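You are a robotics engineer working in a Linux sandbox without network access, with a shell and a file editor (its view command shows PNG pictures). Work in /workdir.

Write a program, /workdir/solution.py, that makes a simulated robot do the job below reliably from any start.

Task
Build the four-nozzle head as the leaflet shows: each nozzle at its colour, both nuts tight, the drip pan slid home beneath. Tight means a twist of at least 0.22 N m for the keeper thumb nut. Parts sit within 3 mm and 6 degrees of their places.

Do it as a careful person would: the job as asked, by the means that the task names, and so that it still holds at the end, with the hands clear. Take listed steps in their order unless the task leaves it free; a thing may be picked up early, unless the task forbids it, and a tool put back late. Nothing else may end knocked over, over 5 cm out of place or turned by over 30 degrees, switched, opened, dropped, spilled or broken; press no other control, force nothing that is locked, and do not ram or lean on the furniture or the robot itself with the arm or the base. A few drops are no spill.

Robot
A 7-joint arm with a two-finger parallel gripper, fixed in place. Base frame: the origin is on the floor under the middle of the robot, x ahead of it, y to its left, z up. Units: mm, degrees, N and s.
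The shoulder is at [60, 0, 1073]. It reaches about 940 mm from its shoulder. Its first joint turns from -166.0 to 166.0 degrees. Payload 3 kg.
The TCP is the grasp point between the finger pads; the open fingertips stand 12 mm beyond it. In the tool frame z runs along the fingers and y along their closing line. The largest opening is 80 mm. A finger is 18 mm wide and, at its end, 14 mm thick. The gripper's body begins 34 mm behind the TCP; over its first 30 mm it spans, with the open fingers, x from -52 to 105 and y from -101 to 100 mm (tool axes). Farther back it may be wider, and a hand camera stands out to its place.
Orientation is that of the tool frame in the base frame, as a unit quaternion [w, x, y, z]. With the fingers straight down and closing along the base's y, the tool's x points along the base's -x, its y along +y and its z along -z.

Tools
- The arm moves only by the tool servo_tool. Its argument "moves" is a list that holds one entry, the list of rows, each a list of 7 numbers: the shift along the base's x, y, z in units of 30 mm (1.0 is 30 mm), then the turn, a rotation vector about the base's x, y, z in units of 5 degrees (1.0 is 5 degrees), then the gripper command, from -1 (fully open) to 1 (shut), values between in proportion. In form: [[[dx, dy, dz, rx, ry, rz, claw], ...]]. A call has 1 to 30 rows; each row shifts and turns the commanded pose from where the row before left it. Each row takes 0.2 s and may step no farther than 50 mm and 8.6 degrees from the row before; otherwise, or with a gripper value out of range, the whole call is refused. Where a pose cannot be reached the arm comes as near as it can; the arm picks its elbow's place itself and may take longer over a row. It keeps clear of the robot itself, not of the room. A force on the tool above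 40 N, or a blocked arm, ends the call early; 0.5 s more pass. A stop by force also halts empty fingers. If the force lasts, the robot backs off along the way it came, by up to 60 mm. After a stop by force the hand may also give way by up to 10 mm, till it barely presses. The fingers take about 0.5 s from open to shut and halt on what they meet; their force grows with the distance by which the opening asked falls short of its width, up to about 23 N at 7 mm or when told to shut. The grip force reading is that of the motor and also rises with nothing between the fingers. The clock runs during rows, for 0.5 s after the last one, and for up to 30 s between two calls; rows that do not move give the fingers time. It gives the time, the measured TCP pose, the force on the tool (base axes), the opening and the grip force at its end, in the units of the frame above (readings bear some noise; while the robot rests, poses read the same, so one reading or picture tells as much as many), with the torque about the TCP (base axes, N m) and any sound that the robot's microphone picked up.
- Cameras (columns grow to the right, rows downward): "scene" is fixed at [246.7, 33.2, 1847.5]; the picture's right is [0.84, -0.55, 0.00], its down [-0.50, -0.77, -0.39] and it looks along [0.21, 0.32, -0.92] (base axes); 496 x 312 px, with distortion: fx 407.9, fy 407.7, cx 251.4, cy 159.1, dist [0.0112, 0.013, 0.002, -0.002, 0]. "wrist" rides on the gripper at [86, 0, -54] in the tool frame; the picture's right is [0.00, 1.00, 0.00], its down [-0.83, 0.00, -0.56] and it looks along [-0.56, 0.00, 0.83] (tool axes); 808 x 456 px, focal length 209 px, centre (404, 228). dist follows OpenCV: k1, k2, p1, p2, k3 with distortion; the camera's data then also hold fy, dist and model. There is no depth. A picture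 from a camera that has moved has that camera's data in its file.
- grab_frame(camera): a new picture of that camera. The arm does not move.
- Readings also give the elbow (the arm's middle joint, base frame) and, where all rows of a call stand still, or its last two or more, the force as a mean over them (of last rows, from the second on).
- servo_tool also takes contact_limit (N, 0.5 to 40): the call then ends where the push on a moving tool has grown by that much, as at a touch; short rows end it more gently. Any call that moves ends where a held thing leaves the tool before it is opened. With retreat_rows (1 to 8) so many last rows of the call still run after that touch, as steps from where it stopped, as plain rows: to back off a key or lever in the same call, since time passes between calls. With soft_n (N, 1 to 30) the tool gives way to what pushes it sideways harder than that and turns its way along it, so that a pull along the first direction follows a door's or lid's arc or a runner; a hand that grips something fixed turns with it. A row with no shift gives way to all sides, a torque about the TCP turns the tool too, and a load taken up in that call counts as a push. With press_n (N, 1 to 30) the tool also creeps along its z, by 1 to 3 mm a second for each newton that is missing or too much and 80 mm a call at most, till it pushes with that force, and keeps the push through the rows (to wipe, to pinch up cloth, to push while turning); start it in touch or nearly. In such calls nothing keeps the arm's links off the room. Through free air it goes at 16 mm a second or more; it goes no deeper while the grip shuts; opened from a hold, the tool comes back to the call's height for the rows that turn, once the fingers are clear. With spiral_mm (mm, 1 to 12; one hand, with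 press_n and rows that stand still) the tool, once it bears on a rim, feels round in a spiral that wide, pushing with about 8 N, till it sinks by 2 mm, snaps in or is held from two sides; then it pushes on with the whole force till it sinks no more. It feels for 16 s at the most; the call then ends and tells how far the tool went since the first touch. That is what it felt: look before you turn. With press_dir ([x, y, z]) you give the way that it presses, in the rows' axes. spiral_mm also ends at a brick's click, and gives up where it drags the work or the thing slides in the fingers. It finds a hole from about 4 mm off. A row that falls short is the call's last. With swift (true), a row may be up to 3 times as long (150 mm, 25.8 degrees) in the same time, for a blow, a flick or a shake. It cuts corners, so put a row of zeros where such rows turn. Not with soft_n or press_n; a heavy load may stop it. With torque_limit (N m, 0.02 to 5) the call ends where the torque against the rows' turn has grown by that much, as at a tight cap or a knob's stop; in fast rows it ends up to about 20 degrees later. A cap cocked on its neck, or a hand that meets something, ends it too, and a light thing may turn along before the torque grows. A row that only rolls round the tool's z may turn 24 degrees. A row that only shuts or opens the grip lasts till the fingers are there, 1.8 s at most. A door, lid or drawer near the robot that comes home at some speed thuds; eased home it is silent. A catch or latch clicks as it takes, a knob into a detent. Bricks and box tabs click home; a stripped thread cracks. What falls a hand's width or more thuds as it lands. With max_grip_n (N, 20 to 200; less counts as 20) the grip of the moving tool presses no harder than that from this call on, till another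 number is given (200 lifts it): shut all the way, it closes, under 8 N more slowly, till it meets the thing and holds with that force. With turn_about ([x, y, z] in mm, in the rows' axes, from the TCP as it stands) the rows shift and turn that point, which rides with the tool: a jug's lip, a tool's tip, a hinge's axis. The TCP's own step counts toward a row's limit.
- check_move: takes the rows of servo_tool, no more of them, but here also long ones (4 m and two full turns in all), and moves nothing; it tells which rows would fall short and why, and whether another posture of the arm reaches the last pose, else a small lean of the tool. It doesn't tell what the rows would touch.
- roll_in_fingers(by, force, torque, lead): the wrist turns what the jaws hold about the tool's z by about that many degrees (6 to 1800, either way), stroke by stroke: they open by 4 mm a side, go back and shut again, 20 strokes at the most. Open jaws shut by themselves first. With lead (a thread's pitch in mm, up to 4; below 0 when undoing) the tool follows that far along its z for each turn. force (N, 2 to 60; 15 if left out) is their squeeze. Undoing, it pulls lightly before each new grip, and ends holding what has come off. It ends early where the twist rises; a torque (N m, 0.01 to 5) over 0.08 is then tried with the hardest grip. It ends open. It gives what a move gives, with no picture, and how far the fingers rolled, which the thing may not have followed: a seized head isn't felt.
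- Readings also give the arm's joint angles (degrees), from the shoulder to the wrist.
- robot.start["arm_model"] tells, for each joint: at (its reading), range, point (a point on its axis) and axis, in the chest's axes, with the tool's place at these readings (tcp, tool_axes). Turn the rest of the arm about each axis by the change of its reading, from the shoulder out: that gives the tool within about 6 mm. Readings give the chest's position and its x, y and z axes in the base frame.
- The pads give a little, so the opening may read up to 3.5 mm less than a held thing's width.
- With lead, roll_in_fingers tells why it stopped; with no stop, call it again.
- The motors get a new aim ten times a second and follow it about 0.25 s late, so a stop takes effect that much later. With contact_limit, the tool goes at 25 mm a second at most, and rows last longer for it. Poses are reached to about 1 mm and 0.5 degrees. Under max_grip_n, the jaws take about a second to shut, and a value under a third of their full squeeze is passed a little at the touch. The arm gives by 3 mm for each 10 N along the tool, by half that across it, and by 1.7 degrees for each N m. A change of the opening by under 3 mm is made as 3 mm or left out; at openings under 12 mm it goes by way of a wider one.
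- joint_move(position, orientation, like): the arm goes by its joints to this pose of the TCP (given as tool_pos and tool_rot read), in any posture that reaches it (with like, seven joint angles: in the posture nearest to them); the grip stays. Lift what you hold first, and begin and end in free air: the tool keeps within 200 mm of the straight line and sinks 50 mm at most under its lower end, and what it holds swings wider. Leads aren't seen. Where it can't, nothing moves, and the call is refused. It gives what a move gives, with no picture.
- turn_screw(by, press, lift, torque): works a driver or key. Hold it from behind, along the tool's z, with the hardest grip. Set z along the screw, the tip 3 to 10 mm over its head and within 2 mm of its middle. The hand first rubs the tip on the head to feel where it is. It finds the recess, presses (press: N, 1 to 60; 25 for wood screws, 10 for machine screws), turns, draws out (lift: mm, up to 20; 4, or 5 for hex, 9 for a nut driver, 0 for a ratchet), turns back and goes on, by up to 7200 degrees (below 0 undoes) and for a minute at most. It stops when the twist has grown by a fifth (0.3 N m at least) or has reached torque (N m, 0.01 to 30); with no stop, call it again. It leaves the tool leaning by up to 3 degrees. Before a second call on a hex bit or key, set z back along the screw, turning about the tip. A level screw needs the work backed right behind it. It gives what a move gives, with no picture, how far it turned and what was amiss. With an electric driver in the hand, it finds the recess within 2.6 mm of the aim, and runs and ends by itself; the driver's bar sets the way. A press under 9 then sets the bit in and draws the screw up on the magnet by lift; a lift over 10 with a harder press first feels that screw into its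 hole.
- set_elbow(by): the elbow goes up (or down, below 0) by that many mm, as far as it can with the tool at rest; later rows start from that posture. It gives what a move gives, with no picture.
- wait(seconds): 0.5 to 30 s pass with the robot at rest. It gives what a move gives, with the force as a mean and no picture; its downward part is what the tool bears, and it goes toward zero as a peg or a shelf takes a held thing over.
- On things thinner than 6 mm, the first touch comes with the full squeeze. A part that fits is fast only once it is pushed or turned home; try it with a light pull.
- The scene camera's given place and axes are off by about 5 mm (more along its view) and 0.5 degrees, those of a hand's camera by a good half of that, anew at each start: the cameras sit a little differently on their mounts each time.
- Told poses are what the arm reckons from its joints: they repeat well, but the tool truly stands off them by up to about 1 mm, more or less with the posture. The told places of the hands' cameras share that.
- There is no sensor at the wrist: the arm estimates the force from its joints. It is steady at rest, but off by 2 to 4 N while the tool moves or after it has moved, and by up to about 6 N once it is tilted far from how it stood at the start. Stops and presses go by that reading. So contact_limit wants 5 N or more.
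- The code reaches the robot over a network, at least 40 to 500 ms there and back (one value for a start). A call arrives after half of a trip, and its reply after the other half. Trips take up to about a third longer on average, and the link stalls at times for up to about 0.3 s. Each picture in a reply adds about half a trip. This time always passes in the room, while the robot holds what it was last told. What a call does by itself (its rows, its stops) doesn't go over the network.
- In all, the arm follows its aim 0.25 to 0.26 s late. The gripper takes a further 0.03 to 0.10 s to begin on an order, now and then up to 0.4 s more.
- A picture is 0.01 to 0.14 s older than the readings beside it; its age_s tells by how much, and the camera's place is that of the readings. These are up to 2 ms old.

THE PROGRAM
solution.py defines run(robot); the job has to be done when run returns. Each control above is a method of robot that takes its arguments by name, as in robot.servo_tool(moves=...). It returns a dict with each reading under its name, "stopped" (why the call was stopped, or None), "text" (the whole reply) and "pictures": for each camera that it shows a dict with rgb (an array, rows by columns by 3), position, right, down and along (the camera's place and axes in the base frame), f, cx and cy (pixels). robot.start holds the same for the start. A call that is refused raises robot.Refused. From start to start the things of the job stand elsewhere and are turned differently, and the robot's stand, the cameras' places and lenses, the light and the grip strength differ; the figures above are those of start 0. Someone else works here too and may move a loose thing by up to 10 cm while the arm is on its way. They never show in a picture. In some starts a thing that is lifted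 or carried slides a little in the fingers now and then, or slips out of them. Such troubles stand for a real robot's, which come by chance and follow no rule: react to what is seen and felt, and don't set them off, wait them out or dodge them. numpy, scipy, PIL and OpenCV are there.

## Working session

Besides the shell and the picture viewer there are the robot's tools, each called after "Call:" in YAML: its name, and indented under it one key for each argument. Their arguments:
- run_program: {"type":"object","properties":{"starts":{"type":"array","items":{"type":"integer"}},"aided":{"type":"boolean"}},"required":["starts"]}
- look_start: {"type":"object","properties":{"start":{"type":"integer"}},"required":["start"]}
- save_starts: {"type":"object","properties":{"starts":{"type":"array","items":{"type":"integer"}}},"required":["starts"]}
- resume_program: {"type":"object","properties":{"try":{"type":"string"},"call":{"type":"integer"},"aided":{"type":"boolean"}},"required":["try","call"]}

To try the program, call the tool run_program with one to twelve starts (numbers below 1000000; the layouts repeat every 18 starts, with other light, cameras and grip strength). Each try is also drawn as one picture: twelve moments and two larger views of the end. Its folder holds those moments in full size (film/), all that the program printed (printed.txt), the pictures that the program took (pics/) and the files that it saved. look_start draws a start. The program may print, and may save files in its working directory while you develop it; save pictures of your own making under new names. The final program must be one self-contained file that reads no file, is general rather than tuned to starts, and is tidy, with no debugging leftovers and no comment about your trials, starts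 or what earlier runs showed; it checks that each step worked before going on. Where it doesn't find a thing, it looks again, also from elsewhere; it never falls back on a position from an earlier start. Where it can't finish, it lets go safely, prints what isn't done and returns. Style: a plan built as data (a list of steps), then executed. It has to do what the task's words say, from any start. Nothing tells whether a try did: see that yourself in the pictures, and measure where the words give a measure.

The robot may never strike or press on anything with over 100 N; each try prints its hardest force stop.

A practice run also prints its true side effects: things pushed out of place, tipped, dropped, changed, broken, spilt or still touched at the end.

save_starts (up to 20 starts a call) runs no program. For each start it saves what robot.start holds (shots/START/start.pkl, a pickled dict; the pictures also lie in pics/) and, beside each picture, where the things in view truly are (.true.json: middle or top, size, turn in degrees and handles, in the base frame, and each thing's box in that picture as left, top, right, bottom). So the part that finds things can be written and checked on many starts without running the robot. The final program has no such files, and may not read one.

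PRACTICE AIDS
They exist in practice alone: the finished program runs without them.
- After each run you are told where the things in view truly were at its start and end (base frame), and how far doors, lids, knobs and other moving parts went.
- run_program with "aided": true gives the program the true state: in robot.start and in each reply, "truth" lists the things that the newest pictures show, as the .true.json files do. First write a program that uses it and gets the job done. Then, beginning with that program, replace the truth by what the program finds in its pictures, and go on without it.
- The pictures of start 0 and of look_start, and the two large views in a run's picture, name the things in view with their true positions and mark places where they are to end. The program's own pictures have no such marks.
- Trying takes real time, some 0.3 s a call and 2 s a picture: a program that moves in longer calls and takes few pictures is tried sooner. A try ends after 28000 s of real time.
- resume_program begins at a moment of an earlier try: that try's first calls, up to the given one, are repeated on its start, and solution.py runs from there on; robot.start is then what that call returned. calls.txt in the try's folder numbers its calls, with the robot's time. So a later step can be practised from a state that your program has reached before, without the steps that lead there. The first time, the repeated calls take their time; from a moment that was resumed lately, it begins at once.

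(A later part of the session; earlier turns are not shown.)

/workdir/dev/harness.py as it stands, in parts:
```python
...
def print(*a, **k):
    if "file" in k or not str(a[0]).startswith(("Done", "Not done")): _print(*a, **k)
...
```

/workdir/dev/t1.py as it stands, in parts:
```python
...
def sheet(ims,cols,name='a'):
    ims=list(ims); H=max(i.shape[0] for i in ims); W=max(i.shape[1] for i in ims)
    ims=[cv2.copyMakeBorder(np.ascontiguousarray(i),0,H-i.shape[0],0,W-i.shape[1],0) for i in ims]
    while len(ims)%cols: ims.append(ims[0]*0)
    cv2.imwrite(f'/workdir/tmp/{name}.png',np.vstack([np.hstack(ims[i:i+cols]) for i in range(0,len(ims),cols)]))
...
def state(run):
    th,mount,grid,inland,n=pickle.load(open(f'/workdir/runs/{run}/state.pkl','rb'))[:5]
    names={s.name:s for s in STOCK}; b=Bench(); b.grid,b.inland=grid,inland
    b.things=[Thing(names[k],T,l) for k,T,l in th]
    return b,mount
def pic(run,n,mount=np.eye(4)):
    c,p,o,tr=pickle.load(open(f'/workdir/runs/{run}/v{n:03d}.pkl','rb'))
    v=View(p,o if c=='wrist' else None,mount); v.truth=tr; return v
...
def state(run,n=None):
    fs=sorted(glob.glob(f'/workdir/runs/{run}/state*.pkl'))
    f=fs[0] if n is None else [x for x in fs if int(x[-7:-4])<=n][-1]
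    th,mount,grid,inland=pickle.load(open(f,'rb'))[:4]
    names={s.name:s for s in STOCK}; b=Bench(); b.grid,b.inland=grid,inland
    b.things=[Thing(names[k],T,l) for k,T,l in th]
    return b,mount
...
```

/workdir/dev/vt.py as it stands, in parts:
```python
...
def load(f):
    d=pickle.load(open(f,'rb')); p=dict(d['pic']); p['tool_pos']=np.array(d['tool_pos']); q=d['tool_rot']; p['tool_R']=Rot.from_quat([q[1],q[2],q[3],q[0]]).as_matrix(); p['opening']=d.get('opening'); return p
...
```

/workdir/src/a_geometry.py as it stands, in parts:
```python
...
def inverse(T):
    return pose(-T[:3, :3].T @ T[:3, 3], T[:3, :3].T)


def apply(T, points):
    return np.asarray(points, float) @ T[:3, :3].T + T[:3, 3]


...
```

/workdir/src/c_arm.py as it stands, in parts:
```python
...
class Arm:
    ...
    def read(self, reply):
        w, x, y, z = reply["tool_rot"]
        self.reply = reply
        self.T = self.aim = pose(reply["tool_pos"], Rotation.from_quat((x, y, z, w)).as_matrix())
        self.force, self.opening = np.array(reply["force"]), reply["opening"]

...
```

```bash
cd /workdir; sed -n 640,720p runs/021_start7/log.txt | cut -c1-230
```

```text
  #350 14r  t 534.00 [676.2, 169.9, 1039.4] F [-1.6, 1.0, 0.7] o 79.80 0.00 j [ -26  103    0   59 -107]
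  #351 picture wrist
fallen thumb nut 0.23 [712.79 534.71 740.  ] yaw -0.00 lean 0.00 0.00 18 [0. 0. 0. 0. 0. 0. 0. 0.]
fallen thumb nut 0.20 [ 588.79 -161.29  740.  ] yaw 0.00 lean 0.00 0.00 0 [0. 0. 0. 0. 0. 0. 0. 0.]
fallen thumb nut 0.17 [ 709.52 -259.23  746.98] yaw -124.88 lean 58.00 0.14 43 [0.24 0.23 0.16 0.1  0.11 0.13 0.04 0.15]
  #352 30r  t 543.70 [592.6, -244.5, 1039.1] F [-1.8, -0.7, -1.5] o 79.80 0.00 j [-64 109  27  69  47]
  #353 3r  t 544.90 [586.4, -273.8, 1039.3] F [0.5, 0.0, -0.8] o 79.80 0.10 j [-66 108  31  68  57]
  #354 picture wrist
  #355 15r  t 548.70 [549.9, -292.7, 1039.5] F [-0.4, -0.6, 0.1] o 79.80 0.00 j [-54 109  11  70 -24]
  #356 picture wrist
  #357 14r  t 552.30 [571.5, -330.2, 1040.6] F [-0.7, 0.4, -1.0] o 79.80 0.00 j [ -42  110    2   57 -108]
  #358 picture wrist
fallen thumb nut 0.33 [ 691.99 -255.21  739.65] yaw -9.62 lean 0.00 0.82 90 [0.82 0.44 0.8  0.54 0.51 0.32 0.51 0.48]
fallen thumb nut 0.22 [ 718.76 -609.32  740.04] yaw 2.72 lean 0.00 0.28 29 [0.33 0.29 0.2  0.19 0.34 0.3  0.07 0.15]
  #359 22r  t 559.80 [647.2, 79.9, 1039.4] F [-1.0, 0.3, 0.0] o 79.80 0.00 j [-44 109  19  64  64]
  #360 picture wrist
  #361 14r  t 563.40 [629.5, 41.3, 1040.0] F [-0.7, 0.5, -0.3] o 79.80 0.00 j [-34 109   4  69 -19]
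  #362 picture wrist
  #363 14r  t 567.00 [668.5, 23.5, 1040.3] F [-0.8, -0.3, 0.2] o 79.80 0.10 j [ -28  110   -2   57 -106]
  #364 picture wrist
fallen thumb nut 0.43 [728.96 335.06 763.92] yaw -179.79 lean 180.00 0.18 126 [0.36 0.32 0.33 0.32 0.27 0.33 0.31 0.32]
fallen thumb nut 0.35 [614.4  354.43 756.61] yaw 166.74 lean 91.00 0.21 127 [0.42 0.39 0.37 0.42 0.4  0.46 0.36 0.49]
fallen thumb nut 0.31 [626.93 382.54 756.53] yaw 159.54 lean 91.00 0.20 145 [0.38 0.38 0.39 0.35 0.39 0.42 0.41 0.41]
  #365 22r  t 574.90 [495.8, 403.5, 1040.0] F [0.6, -0.5, -1.5] o 79.80 0.10 j [-22 109  14  64  68]
  #366 picture wrist
  #367 14r  t 578.50 [502.9, 361.4, 1039.5] F [-2.6, -0.8, 0.6] o 79.80 0.10 j [-15 109   1  69 -16]
  #368 picture wrist
  #369 15r  t 582.30 [544.6, 368.9, 1040.0] F [-1.8, 0.0, -0.5] o 79.80 0.00 j [ -11  110   -7   57 -103]
  #370 picture wrist
fallen thumb nut 0.35 [813.54 128.43 763.89] yaw -177.05 lean 180.00 0.23 128 [0.54 0.56 0.53 0.51 0.44 0.46 0.41 0.53]
fallen thumb nut 0.25 [771.91 130.42 756.45] yaw -149.65 lean 91.00 0.15 100 [0.49 0.52 0.5  0.48 0.5  0.53 0.54 0.51]
fallen thumb nut 0.24 [852.79 414.71 740.  ] yaw -0.00 lean 0.00 0.00 22 [0. 0. 0. 0. 0. 0. 0. 0.]
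carry thumb nut True 25.08 [ 692.02 -255.45  764.    -22.01    0.  ] -0.03
  #371 30r  t 593.20 [692.1, -254.5, 806.7] F [-0.2, -1.4, 0.5] o 62.80 0.00 j [-35  93  37  48 -21]
  #372 picture wrist
refit thumb nut [ 691.7  -255.09  739.96] yaw -12.63 lean 0.00 0.60 57 by [-0.32  0.37 -0.04]
  #373 3r  t 594.60 [691.5, -253.5, 772.7] F [-1.8, 0.3, -1.7] o 48.80 0.00 j [-34  92  39  46 -22]
  #374 1r  t 595.40 [691.4, -254.1, 764.3] F [-2.0, 0.4, -1.3] o 48.80 0.10 j [-34  92  40  45 -22]
  #375 1r  t 596.20 [692.1, -254.7, 764.1] F [-2.1, 0.3, -1.3] o 48.80 0.00 j [-34  91  40  46 -22]
  #376 picture wrist
refit thumb nut [ 692.26 -255.1   739.03] yaw -11.12 lean 0.00 0.62 117 by [ 0.56 -0.02 -0.93]
  #377 1r  t 597.40 [692.1, -254.6, 764.1] F [-2.1, 0.3, -1.2] o 32.80 36.90 j [-34  91  40  46 -22]
gripped 32.80 [-0.57 -0.14 25.47] [ 0.34  0.06 -0.4 ]
  #378 2r  t 598.40 [691.5, -254.7, 799.4] F [-1.4, 1.6, -3.2] o 32.80 37.20 j [-35  93  38  48 -21]
  #379 16r  t 602.70 [659.1, 197.1, 928.8] F [-2.5, -0.6, -0.1] o 32.80 37.10 j [-35 108  20  50   5] stops so far: 1, the hardest at 40 N stopped in row 16: the force on the tool passed its limit at 40 N (the readings are from af
TROUBLE the arm was stopped: stopped in row 16: the force on the tool passed its limit at 40 N (the readings are from after the stop); the commanded pose is now the measured one
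  #380 2r  t 603.70 [658.9, 197.0, 965.0] F [-0.9, 1.1, -1.2] o 32.80 36.70 j [-36 107  18  54   7] stops so far: 1, the hardest at 40 N
  #381 20r  t 605.30 [658.2, 196.9, 928.9] F [0.5, 1.1, 0.7] o 32.80 37.10 j [-34 108  19  51   4] stops so far: 2, the hardest at 40 N stopped in row 3: the force on the tool passed its limit at 40 N (the readings are from after 
TROUBLE the arm was stopped: stopped in row 3: the force on the tool passed its limit at 40 N (the readings are from after the stop); the commanded pose is now the measured one
  #382 2r  t 606.30 [659.0, 196.9, 965.2] F [0.6, 0.2, -0.7] o 32.80 36.90 j [-35 106  17  54   6] stops so far: 2, the hardest at 40 N
  #383 20r  t 611.50 [670.3, 322.4, 809.1] F [-2.1, 0.3, 0.0] o 32.80 37.20 j [ -8  93   8  43 -94] stops so far: 2, the hardest at 40 N
  #384 picture wrist
hold [-1.71  0.07 24.33] [-0.57  0.   25.47] -0.19 0.80 0.80 56 slide 1.19
  #385 2r  t 612.70 [669.3, 321.4, 784.7] F [-0.4, -0.8, -1.7] o 32.80 36.70 j [ -8  92  10  42 -96] stops so far: 2, the hardest at 40 N
  #386 3r {'contact_limit': 12} t 614.10 [668.2, 321.2, 765.9] F [0.4, -0.6, -1.3] o 32.80 36.80 j [ -8  91  10  40 -96] stops so far: 2, the hardest at 40 N
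  #387 1r  t 614.90 [668.1, 321.3, 763.5] F [-0.3, -0.6, -2.0] o 32.80 36.90 j [ -8  91  10  40 -96] stops so far: 2, the hardest at 40 N
advance 0.50 -1.47 -1.07 -0.70
  #388 1r  t 615.70 [668.2, 321.4, 762.2] F [-0.5, -0.9, -1.9] o 32.80 36.70 j [ -8  91  10  40 -96] stops so far: 2, the hardest at 40 N
advance 2.00 -1.27 -1.07 -0.60
  #389 1r  t 616.50 [668.4, 321.5, 762.0] F [-0.7, -1.0, 0.2] o 32.80 36.90 j [ -8  91  10  40 -96] stops so far: 2, the hardest at 40 N
advance 3.50 0.03 -1.07 1.50
  #390 1r  t 617.30 [668.5, 321.6, 762.0] F [-2.6, -2.0, 4.5] o 32.80 37.10 j [ -8  91  10  40 -96] stops so far: 2, the hardest at 40 N
advance 5.00 1.53 -1.07 5.80
  #391 1r  t 618.10 [668.3, 321.4, 762.0] F [-0.2, -0.6, 1.9] o 32.80 36.90 j [ -8  91  10  40 -96] stops so far: 2, the hardest at 40 N
  #392 1r  t 619.50 [668.0, 321.3, 761.9] F [-0.5, -1.2, -2.2] o 42.80 0.00 j [ -8  91  10  40 -96] stops so far: 2, the hardest at 40 N
  #393 3r  t 620.70 [667.5, 320.6, 801.9] F [-2.2, 0.1, -1.1] o 42.80 0.00 j [ -8  93   9  43 -96] stops so far: 2, the hardest at 40 N
  #394 30r  t 624.10 [570.5, 246.7, 864.9] F [1.3, -2.3, -0.6] o 79.80 0.00 j [-18 122   7  39 -54] stops so far: 3, the hardest at 47 N stopped in row 13: the force on the tool passed its limit at 47 N (the readings are from afte
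TROUBLE the arm was stopped: stopped in row 13: the force on the tool passed its limit at 47 N (the readings are from after the stop); the commanded pose is now the measured one
  #395 1r  t 624.90 [569.6, 247.6, 864.7] F [0.2, -1.0, -0.4] o 79.80 0.00 j [-18 122   7  39 -54] stops so far: 3, the hardest at 47 N
  #396 1r  t 625.70 [568.8, 248.3, 863.5] F [-0.1, -1.4, -1.0] o 79.80 0.10 j [-18 122   7  39 -54] stops so far: 3, the hardest at 47 N
  #397 21r  t 630.80 [642.6, 221.9, 928.5] F [-1.4, -1.3, 0.7] o 79.80 0.10 j [-37 108  30  55  58] stops so far: 3, the hardest at 47 N
  #398 picture wrist
  #399 15r  t 634.60 [634.9, 178.4, 951.0] F [-1.9, -0.6, 0.4] o 79.80 0.10 j [-28 107   9  60 -22] stops so far: 3, the hardest at 47 N
  #400 picture wrist
  #401 15r  t 638.40 [676.7, 169.5, 950.7] F [-0.6, 0.5, 0.2] o 79.80 0.00 j [ -16  108   -2   48 -104] stops so far: 3, the hardest at 47 N
  #402 picture wrist
fallen thumb nut 0.35 [667.52 321.88 739.72] yaw 53.69 lean 0.00 0.65 107 [0.63 0.53 0.65 0.42 0.39 0.41 0.49 0.48]
fallen thumb nut 0.22 [688.79 466.71 740.  ] yaw -0.00 lean 0.00 0.00 16 [0. 0. 0. 0. 0. 0. 0. 0.]
fallen thumb nut 0.21 [705.75  37.49 756.52] yaw 178.35 lean 91.00 0.32 74 [0.49 0.36 0.67 0.41 0.44 0.66 0.39 0.47]
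  #403 27r  t 648.00 [643.0, 219.7, 1040.9] F [-0.4, 0.7, -0.7] o 79.80 0.10 j [-41 101  22  68  63] stops so far: 3, the hardest at 47 N
  #404 picture wrist
```

```bash
cd /workdir; cat > dev/e21.py <<'E'
exec(open('/workdir/dev/t1.py').read())
run='021_start7'; b,m=state(run,300)
fs=sorted(glob.glob(f'runs/{run}/v*.pkl')); ns=[int(f[-7:-4]) for f in fs]
print([n for n in ns if 280<n<420])
for n in [n for n in ns if 280<n<420]:
    v=pic(run,n,m)
    print(n,[(t['centre'],t.get('turn')) for t in v.truth if 'nut' in t['name']])
E
python dev/e21.py
```

```text
[282, 292, 294, 296, 298, 300, 302, 305, 307, 309, 311, 313, 315, 317, 319, 321, 323, 327, 331, 341, 343, 345, 347, 349, 351, 354, 356, 358, 360, 362, 364, 366, 368, 370, 372, 376, 384, 398, 400, 402, 404, 406, 408, 411, 413, 415, 417, 419]
282 [([807.0, -281.0, 752.0], None), ([660.0, 196.0, 910.0], None)]
292 [([807.0, -281.0, 752.0], None), ([660.0, 195.0, 895.0], None)]
294 [([807.0, -281.0, 752.0], None), ([660.0, 195.0, 895.0], None)]
296 [([807.0, -281.0, 752.0], None), ([660.0, 195.0, 895.0], None)]
298 [([807.0, -281.0, 752.0], None), ([660.0, 195.0, 895.0], None)]
300 [([807.0, -281.0, 752.0], None), ([660.0, 195.0, 895.0], None)]
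302 [([807.0, -281.0, 752.0], None), ([660.0, 195.0, 895.0], None)]
305 [([807.0, -281.0, 752.0], None), ([660.0, 195.0, 895.0], None)]
307 [([807.0, -281.0, 752.0], None), ([660.0, 195.0, 895.0], None)]
309 [([807.0, -281.0, 752.0], None), ([660.0, 195.0, 895.0], None)]
311 [([807.0, -281.0, 752.0], None), ([660.0, 195.0, 895.0], None)]
313 [([807.0, -281.0, 752.0], None), ([660.0, 195.0, 895.0], None)]
315 [([807.0, -281.0, 752.0], None), ([660.0, 195.0, 895.0], None)]
317 [([807.0, -281.0, 752.0], None), ([660.0, 195.0, 895.0], None)]
319 [([807.0, -281.0, 752.0], None), ([660.0, 195.0, 895.0], None)]
321 [([807.0, -281.0, 752.0], None), ([660.0, 195.0, 895.0], None)]
323 [([807.0, -281.0, 752.0], None), ([660.0, 195.0, 895.0], None)]
327 [([807.0, -281.0, 752.0], None), ([660.0, 195.0, 895.0], None)]
331 [([693.0, -254.0, 796.0], None), ([660.0, 195.0, 895.0], None)]
341 [([693.0, -255.0, 752.0], None), ([660.0, 195.0, 895.0], None)]
343 [([693.0, -255.0, 752.0], None), ([660.0, 195.0, 895.0], None)]
345 [([693.0, -255.0, 752.0], None), ([660.0, 195.0, 895.0], None)]
347 [([693.0, -255.0, 752.0], None), ([660.0, 195.0, 895.0], None)]
349 [([693.0, -255.0, 752.0], None), ([660.0, 195.0, 895.0], None)]
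351 [([693.0, -255.0, 752.0], None), ([660.0, 195.0, 895.0], None)]
354 [([693.0, -255.0, 752.0], None), ([660.0, 195.0, 895.0], None)]
356 [([693.0, -255.0, 752.0], None), ([660.0, 195.0, 895.0], None)]
358 [([693.0, -255.0, 752.0], None), ([660.0, 195.0, 895.0], None)]
360 [([693.0, -255.0, 752.0], None), ([660.0, 195.0, 895.0], None)]
362 [([693.0, -255.0, 752.0], None), ([660.0, 195.0, 895.0], None)]
364 [([693.0, -255.0, 752.0], None), ([660.0, 195.0, 895.0], None)]
366 [([693.0, -255.0, 752.0], None), ([660.0, 195.0, 895.0], None)]
368 [([693.0, -255.0, 752.0], None), ([660.0, 195.0, 895.0], None)]
370 [([693.0, -255.0, 752.0], None), ([660.0, 195.0, 895.0], None)]
372 [([693.0, -255.0, 752.0], None), ([660.0, 195.0, 895.0], None)]
376 [([693.0, -255.0, 752.0], None), ([660.0, 195.0, 895.0], None)]
384 [([670.0, 322.0, 798.0], None), ([660.0, 195.0, 895.0], None)]
398 [([668.0, 322.0, 752.0], None), ([651.0, 177.0, 889.0], None)]
400 [([668.0, 322.0, 752.0], None), ([651.0, 177.0, 889.0], None)]
402 [([668.0, 322.0, 752.0], None), ([651.0, 177.0, 889.0], None)]
404 [([668.0, 322.0, 752.0], None), ([651.0, 177.0, 889.0], None)]
406 [([668.0, 322.0, 752.0], None), ([651.0, 177.0, 889.0], None)]
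408 [([668.0, 322.0, 752.0], None), ([651.0, 177.0, 889.0], None)]
411 [([668.0, 322.0, 752.0], None), ([651.0, 177.0, 889.0], None)]
413 [([668.0, 322.0, 752.0], None), ([651.0, 177.0, 889.0], None)]
415 [([668.0, 322.0, 752.0], None), ([651.0, 177.0, 889.0], None)]
417 [([668.0, 322.0, 752.0], None), ([651.0, 177.0, 889.0], None)]
419 [([668.0, 322.0, 752.0], None), ([651.0, 177.0, 889.0], None)]
```

```bash
cd /workdir; for f in runs/0{17,18,19,20,21}_*/log.txt; do awk -v f=$f '/^STEP/{s=$0} /^gripped/{g=NR} /left the tool/{print f, s, "lines since grip", NR-g, substr($0,1,60)}' $f; done 2>/dev/null| cut -c1-200; echo; for f in runs/0{19,20,21}_*/log.txt; do awk -v f=$f '/^STEP/{s=$0} /^hold/{ if ($NF>3) print f, s, $NF}' $f; done | cut -c1-120
```

```text
runs/020_start2/log.txt STEP put the blue nozzle in at its mark lines since grip 1   #159 5r  t 213.30 [99.1, 603.4, 949.2] F [-2.4, -1.2, 1.3]
runs/020_start6/log.txt STEP put spacer 2 on its stud lines since grip 2   #247 10r  t 354.70 [568.2, 364.1, 910.3] F [1.2, -1.1, 1.9
runs/021_start8/log.txt STEP seat guide bush 2 lines since grip 1   #68 2r  t 125.70 [803.5, -55.8, 803.4] F [-0.5, 0.3, 0.1] 
runs/021_start8/log.txt STEP put the blue nozzle in at its mark lines since grip 1   #195 5r  t 316.10 [642.5, 364.4, 930.3] F [-2.6, -0.2, 1.7

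runs/020_start0/log.txt STEP put spacer 1 on its stud 10.57
runs/020_start0/log.txt STEP put spacer 1 on its stud 3.12
runs/020_start2/log.txt STEP lay the keeper bar over the nozzles 10.53
runs/020_start6/log.txt STEP screw thumb nut 1 tight 3.02
runs/021_start4/log.txt STEP slide the drip pan home 43.66
runs/021_start4/log.txt STEP slide the drip pan home 44.31
runs/021_start4/log.txt STEP slide the drip pan home 43.78
runs/021_start4/log.txt STEP slide the drip pan home 45.49
runs/021_start5/log.txt STEP slide the drip pan home 43.40
runs/021_start5/log.txt STEP slide the drip pan home 43.73
runs/021_start5/log.txt STEP screw thumb nut 1 tight 7.46
runs/021_start7/log.txt STEP screw thumb nut 1 tight 5.68
```

```bash
cd /workdir; for s in 4 15; do echo start $s; grep -E "^  #|^STEP" runs/021_start$s/log.txt | grep -v picture | awk '/^STEP/{print; next} {match($0,/j \[[^]]*\]/); j=substr($0,RSTART,RLENGTH); match($0,/\[[^]]*\]/); p=substr($0,RSTART,RLENGTH); if ($2+0>8 || $2 ~ /roll/) print $1,$2,p,j}' | head -90 | paste - - | cut -c1-150; done
```

```text
start 4
#5 9r [431.9, -254.2, 1099.9] j [-12 127  -3  74   3]	#9 21r [523.0, 114.4, 1090.1] j [ 12 124 -12  73 -54]
#13 13r [529.5, 48.3, 989.3] j [  5 119   2  78   5]	#15 13r [509.7, 107.5, 939.6] j [  7 142  16  42  70]
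#17 12r [519.9, 47.7, 918.7] j [  5 144   0  36   7]	STEP slide the drip pan home
#21 12r [315.0, -282.2, 798.5] j [ 38 159 -36   5 -28]	#29 10r [411.6, 50.9, 793.2] j [ -4 161 -60  -2  55]
#32 12r [337.7, -383.5, 805.8] j [  29  115 -144  -29   56]	#40 24r [381.3, -352.6, 929.1] j [ 40 140  10  41  69]
#42 15r [341.8, -360.6, 930.7] j [ 36 139  -4  48 -13]	#44 14r [346.7, -402.3, 930.3] j [ 32 139 -15  37 -95]
#46 11r [341.0, -379.3, 799.0] j [ 31 144 -18  14 -54]	#54 12r [412.3, 50.5, 794.5] j [ -4 166  11  -6   0]
#57 12r [338.0, -384.0, 806.7] j [  26  116 -136  -30   49]	#65 24r [385.6, -355.0, 929.7] j [ 79 139  -6  41  81]
#67 15r [344.3, -361.4, 930.0] j [ 87 137 -35  56  10]	#69 14r [351.2, -403.1, 929.7] j [ 87 134 -61  61 -65]
#71 11r [339.9, -384.3, 798.5] j [ 64 137 -72  39 -22]	#78 12r [413.1, 50.4, 794.2] j [ 70 157 -98  39  73]
STEP seat guide bush 1	#103 9r [510.5, 139.7, 888.6] j [ 37 143  -8  32  23]
STEP seat guide bush 2	#113 10r [347.7, -80.2, 810.0] j [ 34 173  -4   7   3]
#120 10r [510.2, 80.0, 889.3] j [ 66 146 -15  32  21]	STEP seat guide bush 3
#129 9r [569.9, -180.9, 809.8] j [ 37 126 -36  33  25]	#136 11r [509.7, 19.1, 889.6] j [ 68 147 -13  32  12]
STEP seat guide bush 4	#145 10r [608.9, -242.8, 809.6] j [ 36 114 -36  39  23]
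#152 15r [510.2, -39.9, 888.5] j [ 68 146 -16  32   7]	STEP put the green nozzle in at its mark
#161 13r [496.0, 339.8, 905.0] j [ 62 124 -38  47  26]	#169 11r [510.6, 19.2, 986.0] j [112 142 -30  52  24]
#172 10r [511.0, 20.6, 903.4] j [ 86 146 -24  35  20]	STEP put the yellow nozzle in at its mark
#178 11r [490.9, 391.0, 904.7] j [ 57 118 -37  49  24]	#186 9r [510.0, 139.4, 985.8] j [106 139 -29  51  24]
#190 10r [510.2, 140.3, 902.9] j [ 77 142 -29  37  23]	STEP put the blue nozzle in at its mark
#196 9r [485.2, 440.1, 904.5] j [ 57 111 -41  53  26]	#203 16r [510.1, -40.5, 986.4] j [105 140 -42  59  26]
#207 10r [509.8, -39.5, 903.9] j [ 87 143 -48  45  29]	STEP put the red nozzle in at its mark
#213 14r [480.6, 490.1, 904.8] j [ 61 102 -48  60  28]	#221 15r [508.4, 79.8, 986.0] j [105 140 -42  59  41]
#225 10r [509.8, 79.8, 903.4] j [ 85 142 -47  46  43]	STEP put spacer 1 on its stud
#231 25r [626.7, 93.4, 797.8] j [  72  107  -64   71 -102]	#235 30r [514.9, -71.6, 937.5] j [ 92 140 -32  50  55]
#236 9r [423.7, -119.5, 929.4] j [113 156 -29  43  98]	#238 14r [389.9, -145.3, 929.2] j [106 153 -50  64  22]
#240 14r [415.0, -178.8, 929.4] j [102 151 -70  70 -58]	#242 19r [289.0, -107.9, 798.3] j [ 81 170 -35  28  24]
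#250 14r [512.8, 196.1, 913.5] j [ 73 125 -37  66  21]	STEP put spacer 2 on its stud
#261 20r [626.9, 92.7, 797.9] j [  69  108  -61   68 -103]	#268 21r [506.6, -96.9, 911.7] j [ 87 148 -54  31 -10]
STEP lay the keeper bar over the nozzles	#278 17r [364.3, 337.0, 797.4] j [ 45 142 -49  26   4]
#286 13r [509.0, 48.7, 942.8] j [ 96 142 -46  53 -50]	STEP screw thumb nut 1 tight
#296 22r [537.4, -299.0, 805.2] j [ 45 121 -46  38  31]	#304 16r [509.6, 194.1, 920.7] j [119 139  11  38  16]
#310 roll_in_fingers [509.8, 194.8, 906.1] j [103 136  39  44  -3]	#311 roll_in_fingers [510.4, 194.7, 903.6] j [104 136  40  44  -3]
#312 roll_in_fingers [510.4, 195.0, 901.6] j [104 136  40  44  -2]	#313 roll_in_fingers [510.1, 195.7, 901.6] j [ 98 134  57  57  83]
STEP screw thumb nut 2 tight	
start 15
#3 9r [402.5, -291.4, 1100.2] j [-18 128  -4  74   4]	#5 9r [165.3, -436.8, 1100.0] j [-35 128  -9  74   8]
#9 21r [487.5, -249.1, 1089.6] j [-11 121 -14  73 -52]	#13 13r [441.7, -306.1, 990.2] j [-19 116   5  80   2]
#15 13r [470.3, -249.7, 940.4] j [-19 139  15  43  70]	#17 12r [434.5, -299.5, 920.3] j [-20 141   1  37   5]
STEP slide the drip pan home	#29 13r [539.6, -364.4, 802.1] j [-11 115  10  32  38]
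#37 17r [84.6, -344.9, 798.4] j [ -19  160   70    8 -102]	#45 9r [362.9, -221.1, 794.7] j [-12 158  58   0 -34]
STEP seat guide bush 1	#61 10r [540.0, -363.5, 808.7] j [-132  112  -50   45    1]
#68 10r [495.7, -226.4, 889.0] j [-116  138  -30   37   39]	STEP seat guide bush 2
#79 11r [457.9, -541.7, 809.2] j [-138   95  -44   50   10]	#86 11r [453.2, -268.8, 889.1] j [-112  141  -30   36   17]
STEP seat guide bush 3	#95 11r [282.9, -480.8, 809.5] j [-142  129  -38   32   41]
#102 11r [411.0, -310.3, 890.3] j [-111  143  -25   34   22]	STEP seat guide bush 4
#112 12r [331.8, -688.4, 810.5] j [-144   74  -38   57   18]	#119 12r [367.6, -353.7, 890.3] j [-109  142  -28   35   16]
STEP put the green nozzle in at its mark	#130 11r [642.0, -119.0, 905.2] j [-120  115  -42   53   28]
#137 10r [409.9, -312.1, 988.0] j [-72 139 -28  52  24]	#141 10r [410.0, -311.6, 904.2] j [-102  142  -27   37   23]
STEP put the yellow nozzle in at its mark	#148 10r [689.3, -100.1, 904.0] j [-124  105  -42   56   26]
#155 9r [494.6, -227.1, 987.9] j [-79 135 -23  50  19]	#158 10r [495.8, -226.7, 904.2] j [-110  138  -29   39   24]
STEP put the blue nozzle in at its mark	#165 9r [735.7, -80.6, 904.4] j [-127   94  -43   61   24]
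#172 16r [367.6, -354.2, 986.6] j [-75 139 -33  53  20]	#175 10r [367.7, -353.0, 903.4] j [-100  142  -34   39   20]
STEP put the red nozzle in at its mark	#182 14r [781.5, -64.1, 903.9] j [-127   80  -46   67   22]
#190 14r [453.3, -268.1, 986.7] j [-78 137 -31  54  19]	#194 10r [452.7, -268.4, 903.2] j [-102  140  -34   41   20]
STEP put spacer 1 on its stud	#201 11r [228.2, -390.8, 796.0] j [-122  145  -63   32   28]
#209 14r [534.3, -187.3, 911.1] j [-106  132  -40   47   -9]	STEP put spacer 2 on its stud
#218 20r [90.3, -615.8, 795.9] j [-135  108  -48   45   29]	#225 12r [329.5, -392.9, 911.9] j [-104  141  -22   38   65]
STEP lay the keeper bar over the nozzles	#234 25r [577.3, 46.8, 797.5] j [-135  129  -49   34    6]
#241 14r [432.4, -287.9, 944.4] j [-87 139 -45  53 -51]	STEP screw thumb nut 1 tight
#251 21r [277.1, -571.2, 806.5] j [-138  110  -44   43   27]	#259 16r [534.9, -188.3, 922.9] j [-112  134  -25   42   41]
#266 roll_in_fingers [533.4, -187.9, 906.1] j [-111  134  -36   42   49]	#267 roll_in_fingers [533.2, -187.8, 905.4] j [-110  134  -36   43   50]
#268 roll_in_fingers [533.3, -188.2, 903.3] j [-111  134  -38   43   51]	#269 roll_in_fingers [533.4, -187.9, 904.1] j [-109  133  -40   45   46]
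STEP screw thumb nut 2 tight	#272 16r [381.1, -643.2, 805.9] j [-135   81  -48   58   23]
#280 10r [328.5, -392.7, 922.2] j [-95 140 -35  44  15]	#287 roll_in_fingers [328.3, -392.9, 906.6] j [-102  141  -33   39   13]
#288 roll_in_fingers [328.4, -392.7, 906.4] j [-102  141  -33   39   15]	#289 roll_in_fingers [328.7, -391.7, 904.5] j [-102  141  -34   39   17]
#290 roll_in_fingers [328.0, -392.7, 904.6] j [-98 139 -51  48 -37]	#295 14r [284.8, -330.9, 1060.3] j [-50 144 -32  68  26]
```

```bash
cd /workdir; awk '/STEP screw thumb nut 1/,/NEVER/' runs/021_start4/log.txt | cut -c1-250 | sed -n 18,60p; tail -5 runs/021_start4/calls.txt | cut -c1-300; python - <<'E'
import pickle
s=pickle.load(open('/workdir/shots/0/start.pkl','rb'))
print([k for k in s]); print(s['text'][:1500]); print(s['arm_model'])
E
```

```text
near [0.22 0.6  0.65] 0.92 135
  #306 2r  t 475.40 [509.8, 195.4, 912.0] F [0.0, -0.1, 0.2] o 32.70 39.40 j [120 139  14  37  14]
  #307 1r  t 476.30 [510.7, 194.6, 912.0] F [0.2, -0.1, -0.5] o 32.70 39.60 j [120 138  14  37  14]
  #308 1r {'contact_limit': 12} t 477.20 [510.5, 194.7, 909.2] F [-0.2, 1.0, -0.1] o 32.70 39.90 j [121 138  15  37  13]
  #309 1r  t 478.10 [510.1, 195.0, 908.7] F [-3.3, 0.1, 7.1] o 32.70 39.90 j [121 139  15  37  13]
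advance 0.50 2.03 0.53 7.20
short 1.53 [-0.21  0.55  1.53]
  #310 roll_in_fingers {'by': 720, 'force': 15, 'torque': 0.35, 'lead': 1.25} t 529.60 [509.8, 194.8, 906.1] F [-0.1, 0.0, -0.7] o 51.00 0.00 j [103 136  39  44  -3] fingers rolled: 720.0 strokes: 6
  #311 roll_in_fingers {'by': 720, 'force': 15, 'torque': 0.35, 'lead': 1.25} t 584.30 [510.4, 194.7, 903.6] F [-1.2, 0.8, -0.1] o 51.00 0.10 j [104 136  40  44  -3] fingers rolled: 720.0 strokes: 6
  #312 roll_in_fingers {'by': 720, 'force': 15, 'torque': 0.35, 'lead': 1.25} t 638.10 [510.4, 195.0, 901.6] F [0.1, 1.2, -1.3] o 51.00 0.00 j [104 136  40  44  -2] fingers rolled: 720.0 strokes: 6
  #313 roll_in_fingers {'by': 720, 'force': 15, 'torque': 0.35, 'lead': 1.25} t 654.40 [510.1, 195.7, 901.6] F [0.5, -0.6, 0.9] o 50.50 0.10 j [ 98 134  57  57  83] fingers rolled: 80.0 strokes: 3 stopped: the twist at the wrist rose to the torque as
  #314 3r  t 655.70 [509.7, 195.4, 943.3] F [0.4, 0.8, 0.1] o 50.50 0.00 j [ 90 133  53  61  85]
  #315 picture wrist
seated thumb nut [ 0.26  0.43 -0.21] 0.85 55
STEP screw thumb nut 2 tight
  checkpoint 315 cpu 40.83
carry thumb nut True 25.20 [ 567.57 -433.71  764.02  -40.51    0.  ] -0.11
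TROUBLE there is no clear way for the hand
  #316 1r  t 658.80 [509.8, 195.2, 943.4] F [0.1, 0.9, 0.4] o 62.60 0.00 j [ 90 133  53  61  85]
  #317 1r  t 659.60 [509.8, 195.2, 943.4] F [0.1, 1.0, 0.4] o 62.60 0.00 j [ 90 133  53  61  85]
  #318 3r  t 660.90 [509.5, 195.3, 968.1] F [-0.5, 0.5, 0.1] o 62.60 0.00 j [ 86 133  50  64  86]
  #319 3r  t 662.20 [509.6, 195.5, 993.2] F [-0.4, 0.0, -0.1] o 62.60 0.00 j [ 82 131  48  66  87]
  #320 3r  t 663.50 [509.3, 195.0, 1018.3] F [0.0, 0.3, -0.3] o 62.60 0.10 j [ 79 130  46  70  88]
  #321 3r  t 664.80 [509.4, 195.4, 1043.1] F [-0.2, 1.2, 0.9] o 62.60 0.10 j [ 76 128  44  73  88]
carry thumb nut True 25.20 [ 567.57 -433.71  764.02  -40.51    0.  ] -0.11
TROUBLE there is no clear way for the hand
  #322 1r  t 667.40 [509.5, 195.2, 1043.0] F [-0.2, 1.2, 0.8] o 72.60 0.00 j [ 76 128  44  73  88]
  #323 1r  t 668.30 [509.5, 195.2, 1043.0] F [-0.1, 1.2, 0.8] o 72.60 0.10 j [ 76 128  44  73  88]
  #324 3r  t 669.60 [509.6, 194.6, 1067.3] F [-0.1, -0.6, 0.1] o 72.60 0.10 j [ 73 126  42  75  89]
  #325 3r  t 670.80 [509.7, 194.5, 1092.5] F [0.2, -0.5, 0.5] o 72.60 0.00 j [ 70 124  41  79  89]
  #326 3r  t 672.20 [509.1, 194.9, 1117.7] F [-0.7, -0.2, -0.5] o 72.60 0.00 j [ 68 121  40  82  90]
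  #327 3r  t 673.40 [509.1, 194.8, 1142.1] F [0.2, 0.3, 0.9] o 72.60 0.00 j [ 66 119  38  84  91]
carry thumb nut True 25.20 [ 567.57 -433.71  764.02  -40.51    0.  ] -0.11
TROUBLE there is no clear way for the hand
  #328 1r  t 676.00 [509.2, 194.7, 1142.0] F [0.2, 0.2, 1.0] o 79.70 0.20 j [ 66 119  38  84  91]
  #329 1r  t 676.90 [509.3, 194.8, 1140.9] F [-0.2, 0.7, 0.8] o 79.70 0.10 j [ 66 119  38  84  91]
  #330 3r  t 678.20 [509.3, 194.7, 1165.5] F [-0.4, -0.2, -1.3] o 79.70 0.10 j [ 65 116  37  88  91]
  #331 3r  t 679.50 [508.9, 194.0, 1190.8] F [0.1, 0.5, -0.7] o 79.70 0.00 j [ 63 112  36  90  92]
  #332 3r  t 680.80 [508.8, 194.0, 1215.7] F [-0.9, -0.2, 0.1] o 79.70 0.10 j [ 62 109  34  93  93]
  #333 3r  t 682.10 [509.2, 194.5, 1240.5] F [0.1, 0.4, 0.2] o 79.70 0.10 j [ 62 105  33  96  93]
carry thumb nut True 25.20 [ 567.57 -433.71  764.02  -40.51    0.  ] -0.11
TROUBLE there is no clear way for the hand
  #334 1r  t 684.40 [509.1, 194.6, 1240.7] F [0.0, 0.3, -0.1] o 79.70 0.00 j [ 62 105  33  96  93]
359 717.0 s servo_tool
360 717.9 s servo_tool
361 718.8 s servo_tool
362 719.6 s servo_tool
363 720.6 s servo_tool
['stopped', 'text', 't', 'tool_pos', 'tool_rot', 'force', 'wrist_torque', 'opening', 'grip_force', 'joint angles', 'elbow', 'chest position', 'chest axes', 'pictures', 'arm_model']
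t: 0.0
tool_pos: [126.0, 373.1, 1063.7]
tool_rot: [-0.001, 0.001, 1.0, 0.0]
force: [0.0, 0.0, 0.0]
wrist_torque: [0.0, 0.0, 0.0]
opening: 80.2
grip_force: 0.2
joint angles: [79.0, -29.5, 0.9, 149.1, 0.6, 60.4, 79.6]
elbow: [42.9, -82.0, 1389.0]
chest position: [-0.0, 0.0, 1073.1]
chest axes: [[1.0, 0.0, 0.0], [0.0, 1.0, 0.0], [0.0, 0.0, 1.0]]
{'at': [78.99, -29.46, 0.89, 149.07, 0.62, 60.44, 79.57], 'range': [[-164.0, 164.0], [-99.0, 99.0], [-164.0, 164.0], [6.0, 174.0], [-164.0, 164.0], [-33.0, 179.0], [-209.0, 119.0]], 'point': [[60.0, 0.0, 0.0], [60.0, 0.0, 0.0], [30.3, -152.5, 275.1], [42.8, -81.8, 315.7], [110.2, 286.7, 197.7], [110.2, 286.7, 197.7], [126.1, 373.1, 90.6]], 'axis': [[0.0, 0.0, 1.0], [-0.9816, 0.1909, 0.0], [-0.0939, -0.4827, 0.8707], [-0.9841, 0.1776, -0.0077], [0.1581, 0.8549, -0.4941], [-0.9831, 0.1829, 0.0018], [-0.0019, -0.0006, -1.0]], 'slides': [False, False, False, False, False, False, False], 'tcp': [125.9, 373.1, -9.4], 'tool_axes': [[-1.0, 0.0018, 0.0019], [0.0018, 1.0, -0.0006], [-0.0019, -0.0006, -1.0]]}
```

```bash
cd /workdir; awk '/STEP slide/,/STEP seat guide bush 1/' runs/021_start4/log.txt | grep -v -E "picture|^advance|^found|^fallen" | cut -c1-150 | sed 's/  */ /g' | head -64; echo; awk '/STEP slide/,/STEP seat guide bush 1/' runs/021_start5/log.txt | grep -E "^carry|^gripped|^hold|TROUB" | cut -c1-150 | sed 's/  */ /g'
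```

```text
STEP slide the drip pan home
 checkpoint 20 cpu 17.59
carry drip pan True 17.11 [ 315.45 -282.39 757.11 1.29 8. ] -0.11
 #21 12r t 49.00 [315.0, -282.2, 798.5] F [0.3, -0.2, -0.1] o 42.10 0.00 j [ 38 159 -36 5 -28]
refit drip pan [ 358.23 -281.93 739.58] yaw -88.93 lean 0.00 0.88 99 by [ 0.35 -0.5 -0.39]
 #23 3r t 50.60 [314.9, -282.1, 764.0] F [-0.2, -0.7, 0.6] o 28.10 0.00 j [ 18 156 -44 -1 -20]
 #24 1r t 51.50 [315.5, -282.2, 756.3] F [0.2, -0.5, 0.4] o 28.10 0.10 j [ 14 155 -45 -2 -19]
 #25 1r t 52.40 [315.7, -282.4, 756.4] F [-0.9, 0.0, -0.1] o 28.10 0.00 j [ 14 155 -45 -2 -19]
refit drip pan [ 358.51 -281.79 739.4 ] yaw -88.85 lean 0.00 0.83 184 by [ 0.29 0.14 -0.18]
 #27 1r t 53.80 [315.7, -282.4, 756.5] F [0.5, -0.1, 0.7] o 11.60 40.00 j [ 14 155 -45 -2 -19]
gripped 11.60 [-39.31 0.14 22.54] [-0.76 0.38 0.26]
 #28 2r t 55.00 [316.1, -282.6, 792.4] F [0.7, 0.2, 0.5] o 11.60 40.00 j [ 34 158 -38 4 -26]
 #29 10r t 57.90 [411.6, 50.9, 793.2] F [0.7, 0.2, -0.7] o 11.60 39.30 j [ -4 161 -60 -2 55]
hold [-22.42 -0.02 47.87] [-39.31 0. 22.53] 29.71 0.51 0.72 79 slide 43.66
near [ 0.83 -1.26 0.38] 0.80 82
TROUBLE the drip pan has slid too far in the fingers
 #31 2r t 59.50 [411.7, 49.7, 829.7] F [-0.7, 0.0, -1.2] o 11.60 39.70 j [ 26 168 -20 3 23]
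 #32 12r t 63.70 [337.7, -383.5, 805.8] F [-0.1, 0.3, 0.0] o 11.60 39.80 j [ 29 115 -144 -29 56]
hold [-43.06 0.03 24.82] [-22.42 0. 47.87] -28.68 0.51 0.62 76 slide 44.31
 #34 2r t 65.30 [338.3, -383.7, 783.7] F [0.3, 1.2, 1.2] o 11.60 40.00 j [ 28 113 -143 -28 54]
 #35 3r {'contact_limit': 12} t 66.70 [338.0, -383.5, 765.4] F [0.7, 0.8, -0.2] o 11.60 40.00 j [ 28 112 -143 -27 52]
 #36 1r t 67.60 [338.1, -383.4, 765.2] F [1.1, 1.4, 5.8] o 11.60 39.40 j [ 28 112 -143 -27 52]
 #37 1r t 68.50 [337.3, -382.8, 764.8] F [-0.1, 0.9, 1.8] o 11.60 39.20 j [ 28 113 -143 -26 52]
 #38 1r t 69.60 [337.3, -382.8, 764.8] F [-0.2, 1.1, 1.2] o 21.60 0.00 j [ 28 113 -143 -26 52]
 #39 3r t 70.90 [338.2, -381.9, 806.6] F [-0.1, 0.3, 1.2] o 21.60 0.20 j [ 30 115 -144 -29 57]
 #40 24r t 76.80 [381.3, -352.6, 929.1] F [1.2, 1.0, 1.3] o 79.90 0.10 j [ 40 140 10 41 69]
 #42 15r t 80.70 [341.8, -360.6, 930.7] F [0.2, 0.8, 0.9] o 79.90 0.10 j [ 36 139 -4 48 -13]
 #44 14r t 84.50 [346.7, -402.3, 930.3] F [-0.5, 0.9, 0.1] o 79.90 0.10 j [ 32 139 -15 37 -95]
carry drip pan True 16.95 [ 341.43 -378.43 756.67 8.79 8. ] -0.11
 #46 11r t 89.30 [341.0, -379.3, 799.0] F [-1.4, 0.5, 1.6] o 41.90 0.00 j [ 31 144 -18 14 -54]
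refit drip pan [ 383.22 -371.77 739.21] yaw -81.27 lean 0.00 0.85 99 by [-0.15 0.17 -0.32]
 #48 3r t 91.00 [340.4, -378.9, 764.2] F [-0.7, 1.3, 0.5] o 27.80 0.00 j [ 24 142 -22 10 -52]
 #49 1r t 91.80 [340.6, -379.2, 756.8] F [0.0, -0.2, 0.2] o 27.80 0.00 j [ 23 141 -22 9 -51]
 #50 1r t 92.70 [341.0, -378.4, 756.9] F [0.0, 0.4, 0.4] o 27.80 0.00 j [ 22 142 -22 9 -51]
refit drip pan [ 383.35 -371.79 739.25] yaw -81.21 lean 0.00 0.80 184 by [ 0.13 -0.02 0.04]
 #52 1r t 94.10 [341.0, -378.4, 756.8] F [-0.2, 0.5, 0.8] o 11.60 40.10 j [ 22 142 -22 8 -50]
gripped 11.60 [-38.93 0.24 23.14] [-1.04 0.19 0.27]
 #53 2r t 95.20 [341.0, -378.0, 791.8] F [-0.1, -0.2, -0.9] o 11.60 39.50 j [ 29 144 -18 13 -53]
 #54 12r t 98.40 [412.3, 50.5, 794.5] F [0.7, 0.6, -0.4] o 11.60 40.30 j [ -4 166 11 -6 0]
hold [-21.55 0.05 48.31] [-38.93 0. 23.14] 29.84 0.53 0.62 80 slide 43.78
near [-0.43 -0.4 -0.01] 0.77 81
TROUBLE the drip pan has slid too far in the fingers
 #56 2r t 100.00 [411.6, 50.0, 830.2] F [0.1, 0.3, -0.4] o 11.60 39.80 j [-38 168 -7 2 14]
 #57 12r t 103.80 [338.0, -384.0, 806.7] F [-0.9, 0.7, 0.5] o 11.60 39.60 j [ 26 116 -136 -30 49]
hold [-45.5 0.03 26.83] [-21.55 0. 48.31] -29.51 0.51 0.76 76 slide 45.49
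 #59 2r t 105.40 [338.6, -384.0, 784.5] F [0.4, -0.2, 1.3] o 11.60 39.90 j [ 25 115 -136 -29 46]
 #60 3r {'contact_limit': 12} t 106.80 [338.0, -384.7, 765.9] F [0.0, 0.0, 0.5] o 11.60 39.70 j [ 25 114 -135 -28 44]
 #61 1r t 107.70 [338.0, -384.8, 765.3] F [-0.5, 0.8, 4.1] o 11.60 40.10 j [ 24 114 -135 -28 44]
 #62 1r t 108.60 [338.0, -384.9, 765.4] F [-0.5, 0.7, 1.4] o 11.60 39.50 j [ 24 114 -135 -28 44]
 #63 1r t 109.70 [338.0, -384.9, 765.4] F [-0.6, 0.7, 1.2] o 21.60 0.00 j [ 24 114 -135 -28 44]
 #64 3r t 111.00 [338.0, -384.6, 807.6] F [0.7, 1.1, 0.9] o 21.60 0.10 j [ 25 116 -136 -31 49]
 #65 24r t 116.90 [385.6, -355.0, 929.7] F [-0.2, 1.2, 1.1] o 79.90 0.00 j [ 79 139 -6 41 81]
 #67 15r t 120.80 [344.3, -361.4, 930.0] F [1.0, 0.9, 0.9] o 79.90 0.10 j [ 87 137 -35 56 10]
 #69 14r t 124.60 [351.2, -403.1, 929.7] F [1.0, 0.6, 0.0] o 79.90 0.20 j [ 87 134 -61 61 -65]
carry drip pan True 16.90 [ 339.14 -384.19 757.01 11. 8. ] -0.11
 #71 11r t 129.40 [339.9, -384.3, 798.5] F [0.2, 0.3, 0.5] o 41.90 0.10 j [ 64 137 -72 39 -22]
refit drip pan [ 380.91 -375.9 739.63] yaw -79.08 lean 0.00 0.88 99 by [ 0.11 0.19 -0.25]
 #73 3r t 131.00 [339.7, -384.1, 764.5] F [-1.2, 1.6, 1.1] o 27.80 0.10 j [ 58 135 -77 36 -19]
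 #74 1r t 131.90 [339.5, -384.1, 756.7] F [-0.7, 0.3, 1.3] o 27.80 0.10 j [ 57 134 -78 36 -19]
refit drip pan [ 380.91 -375.79 739.69] yaw -79.05 lean 0.00 0.81 185 by [-0.01 0.11 0.06]
 #76 1r t 133.30 [339.3, -384.0, 756.7] F [-0.8, 0.1, 0.9] o 11.60 40.00 j [ 57 134 -78 36 -19]
gripped 11.60 [-38.15 0.47 23.07] [-1.34 0.23 -0.2 ]
 #77 2r t 134.40 [339.4, -384.3, 792.7] F [0.0, 2.1, -0.6] o 11.60 39.30 j [ 63 136 -73 38 -21]
 #78 12r t 137.70 [413.1, 50.4, 794.2] F [-0.4, -0.2, -0.5] o 11.60 39.80 j [ 70 157 -98 39 73]

carry drip pan True 17.04 [604.36 104.23 757.28 133.15 8. ] 44.88
gripped 11.80 [-39.02 -0.45 22.15] [-0.31 0.05 -0.6 ]
hold [-22.34 -0.04 47.54] [-39.02 0. 22.15] 29.11 0.60 0.71 79 slide 43.40
TROUBLE the drip pan has slid too far in the fingers
hold [-43.92 -0.01 25.66] [-22.34 0. 47.54] -28.24 0.39 0.49 76 slide 43.73
carry drip pan True 17.57 [512.1 66.69 757.62 104.28 8. ] 44.88
gripped 11.80 [-39.45 0.32 22.8 ] [-0.11 -0.01 -0.27]
hold [-40.06 -0.04 22.5 ] [-39.45 0. 22.8 ] 1.24 0.75 0.75 80 slide 1.77
```

```bash
cd /workdir; for d in runs/02[01]_*; do echo $d $(awk '/STEP slide/,/STEP seat guide bush 1/' $d/log.txt | awk '/^gripped/{printf "G %s%s%s ", $3,$4,$5; f=1} /^hold/{printf "[%s] ", $NF} /^  #/{ if (f==1) {match($0,/o [0-9.]+ [0-9.]+/); printf "%s ", substr($0,RSTART,RLENGTH); f=0}}'); done | cut -c1-220
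```

```text
runs/020_start0 G [-39.720.3123.68] o 11.80 23.30 [0.33]
runs/020_start15 G [-40.81-0.513.63] o 11.60 38.40 [1.14] G [-41.940.2413.87] o 11.60 38.30 [1.62] G [-41.65-0.5913.54] o 11.60 37.50 [1.29] G [-41.430.1213.67] o 11.60 37.80 [0.85] G [-42.08-0.0513.58] o 11.60 37.90 [1.
runs/020_start2 G [-39.25-0.2422.74] o 11.80 23.30 [0.86]
runs/020_start3 G [-39.47-0.822.76] o 11.60 38.70 [1.37]
runs/020_start6 G [42.580.3414.71] o 11.70 43.70 [0.22] G [-38.78-0.1822.54] o 11.40 43.00 [1.03]
runs/020_start7 G [-40.18-0.123.97] o 11.50 36.50 [1.35]
runs/021_start10 G [-39.280.2423.04] o 11.60 31.80 [0.68]
runs/021_start11 G [-38.89-0.0922.68] o 11.70 44.00 [2.17]
runs/021_start12 G [31.09-0.1235.76] o 11.90 21.20 [0.61] G [-39.47-0.3123.16] o 11.90 21.60 [0.42]
runs/021_start13 G [-38.65-0.1422.74] o 11.70 44.40 [0.42]
runs/021_start15 G [0.81-0.02 o 33.00 37.50 [0.86] G [-38.25-0.1521.92] o 11.60 38.10 [1.45]
runs/021_start4 G [-39.310.1422.54] o 11.60 40.00 [43.66] [44.31] G [-38.930.2423.14] o 11.60 39.50 [43.78] [45.49] G [-38.150.4723.07] o 11.60 39.30 [1.95]
runs/021_start5 G [-39.02-0.4522.15] o 11.80 22.00 [43.40] [43.73] G [-39.450.3222.8 o 11.80 22.90 [1.77]
runs/021_start7 G [-0.35-0.114.88] o 20.80 37.10 [1.08] G [-39.53-0.3523.37] o 11.50 37.10 [0.96]
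runs/021_start8 G [-39.780.2422.35] o 11.80 28.10 [1.41]
runs/021_start9 G [-40.460.823.86] o 11.90 30.90 [1.56]
```

```bash
cd /workdir; cat > dev/e22.py <<'E'
exec(open('/workdir/dev/t1.py').read())
ims=[]
for run,ns in (('021_start4',(30,33,55,79)),):
    b,m=state(run,20)
    for n in ns:
        v=pic(run,n,m)
        t=[t for t in v.truth if 'pan' in t['name']][0]
        print(n,t, apply(inverse(v.tool),t['centre']))
        ims.append(np.clip(v.image[::-1,::-1,::-1]*1.2,0,255).astype(np.uint8))
sheet(ims,2)
E
python dev/e22.py
```

```text
30 {'name': 'drip pan', 'centre': [436.0, 51.0, 788.0], 'size': [240.0, 92.0, 22.0], 'yaw': -90.0, 'tilt': 0, 'foot_top_z': [777.0, 799.0]} [-22.28   0.51   8.02]
33 {'name': 'drip pan', 'centre': [362.0, -379.0, 813.0], 'size': [240.0, 92.0, 22.0], 'yaw': -79.0, 'tilt': 29, 'foot_top_z': [780.0, 845.0]} [-23.29   0.34   8.91]
55 {'name': 'drip pan', 'centre': [438.0, 51.0, 789.0], 'size': [240.0, 92.0, 22.0], 'yaw': -89.0, 'tilt': 0, 'foot_top_z': [777.0, 800.0]} [-23.63   0.52   8.68]
79 {'name': 'drip pan', 'centre': [437.0, 50.0, 788.0], 'size': [240.0, 92.0, 22.0], 'yaw': -90.0, 'tilt': 0, 'foot_top_z': [776.0, 799.0]} [-21.85  -0.29   8.92]
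```

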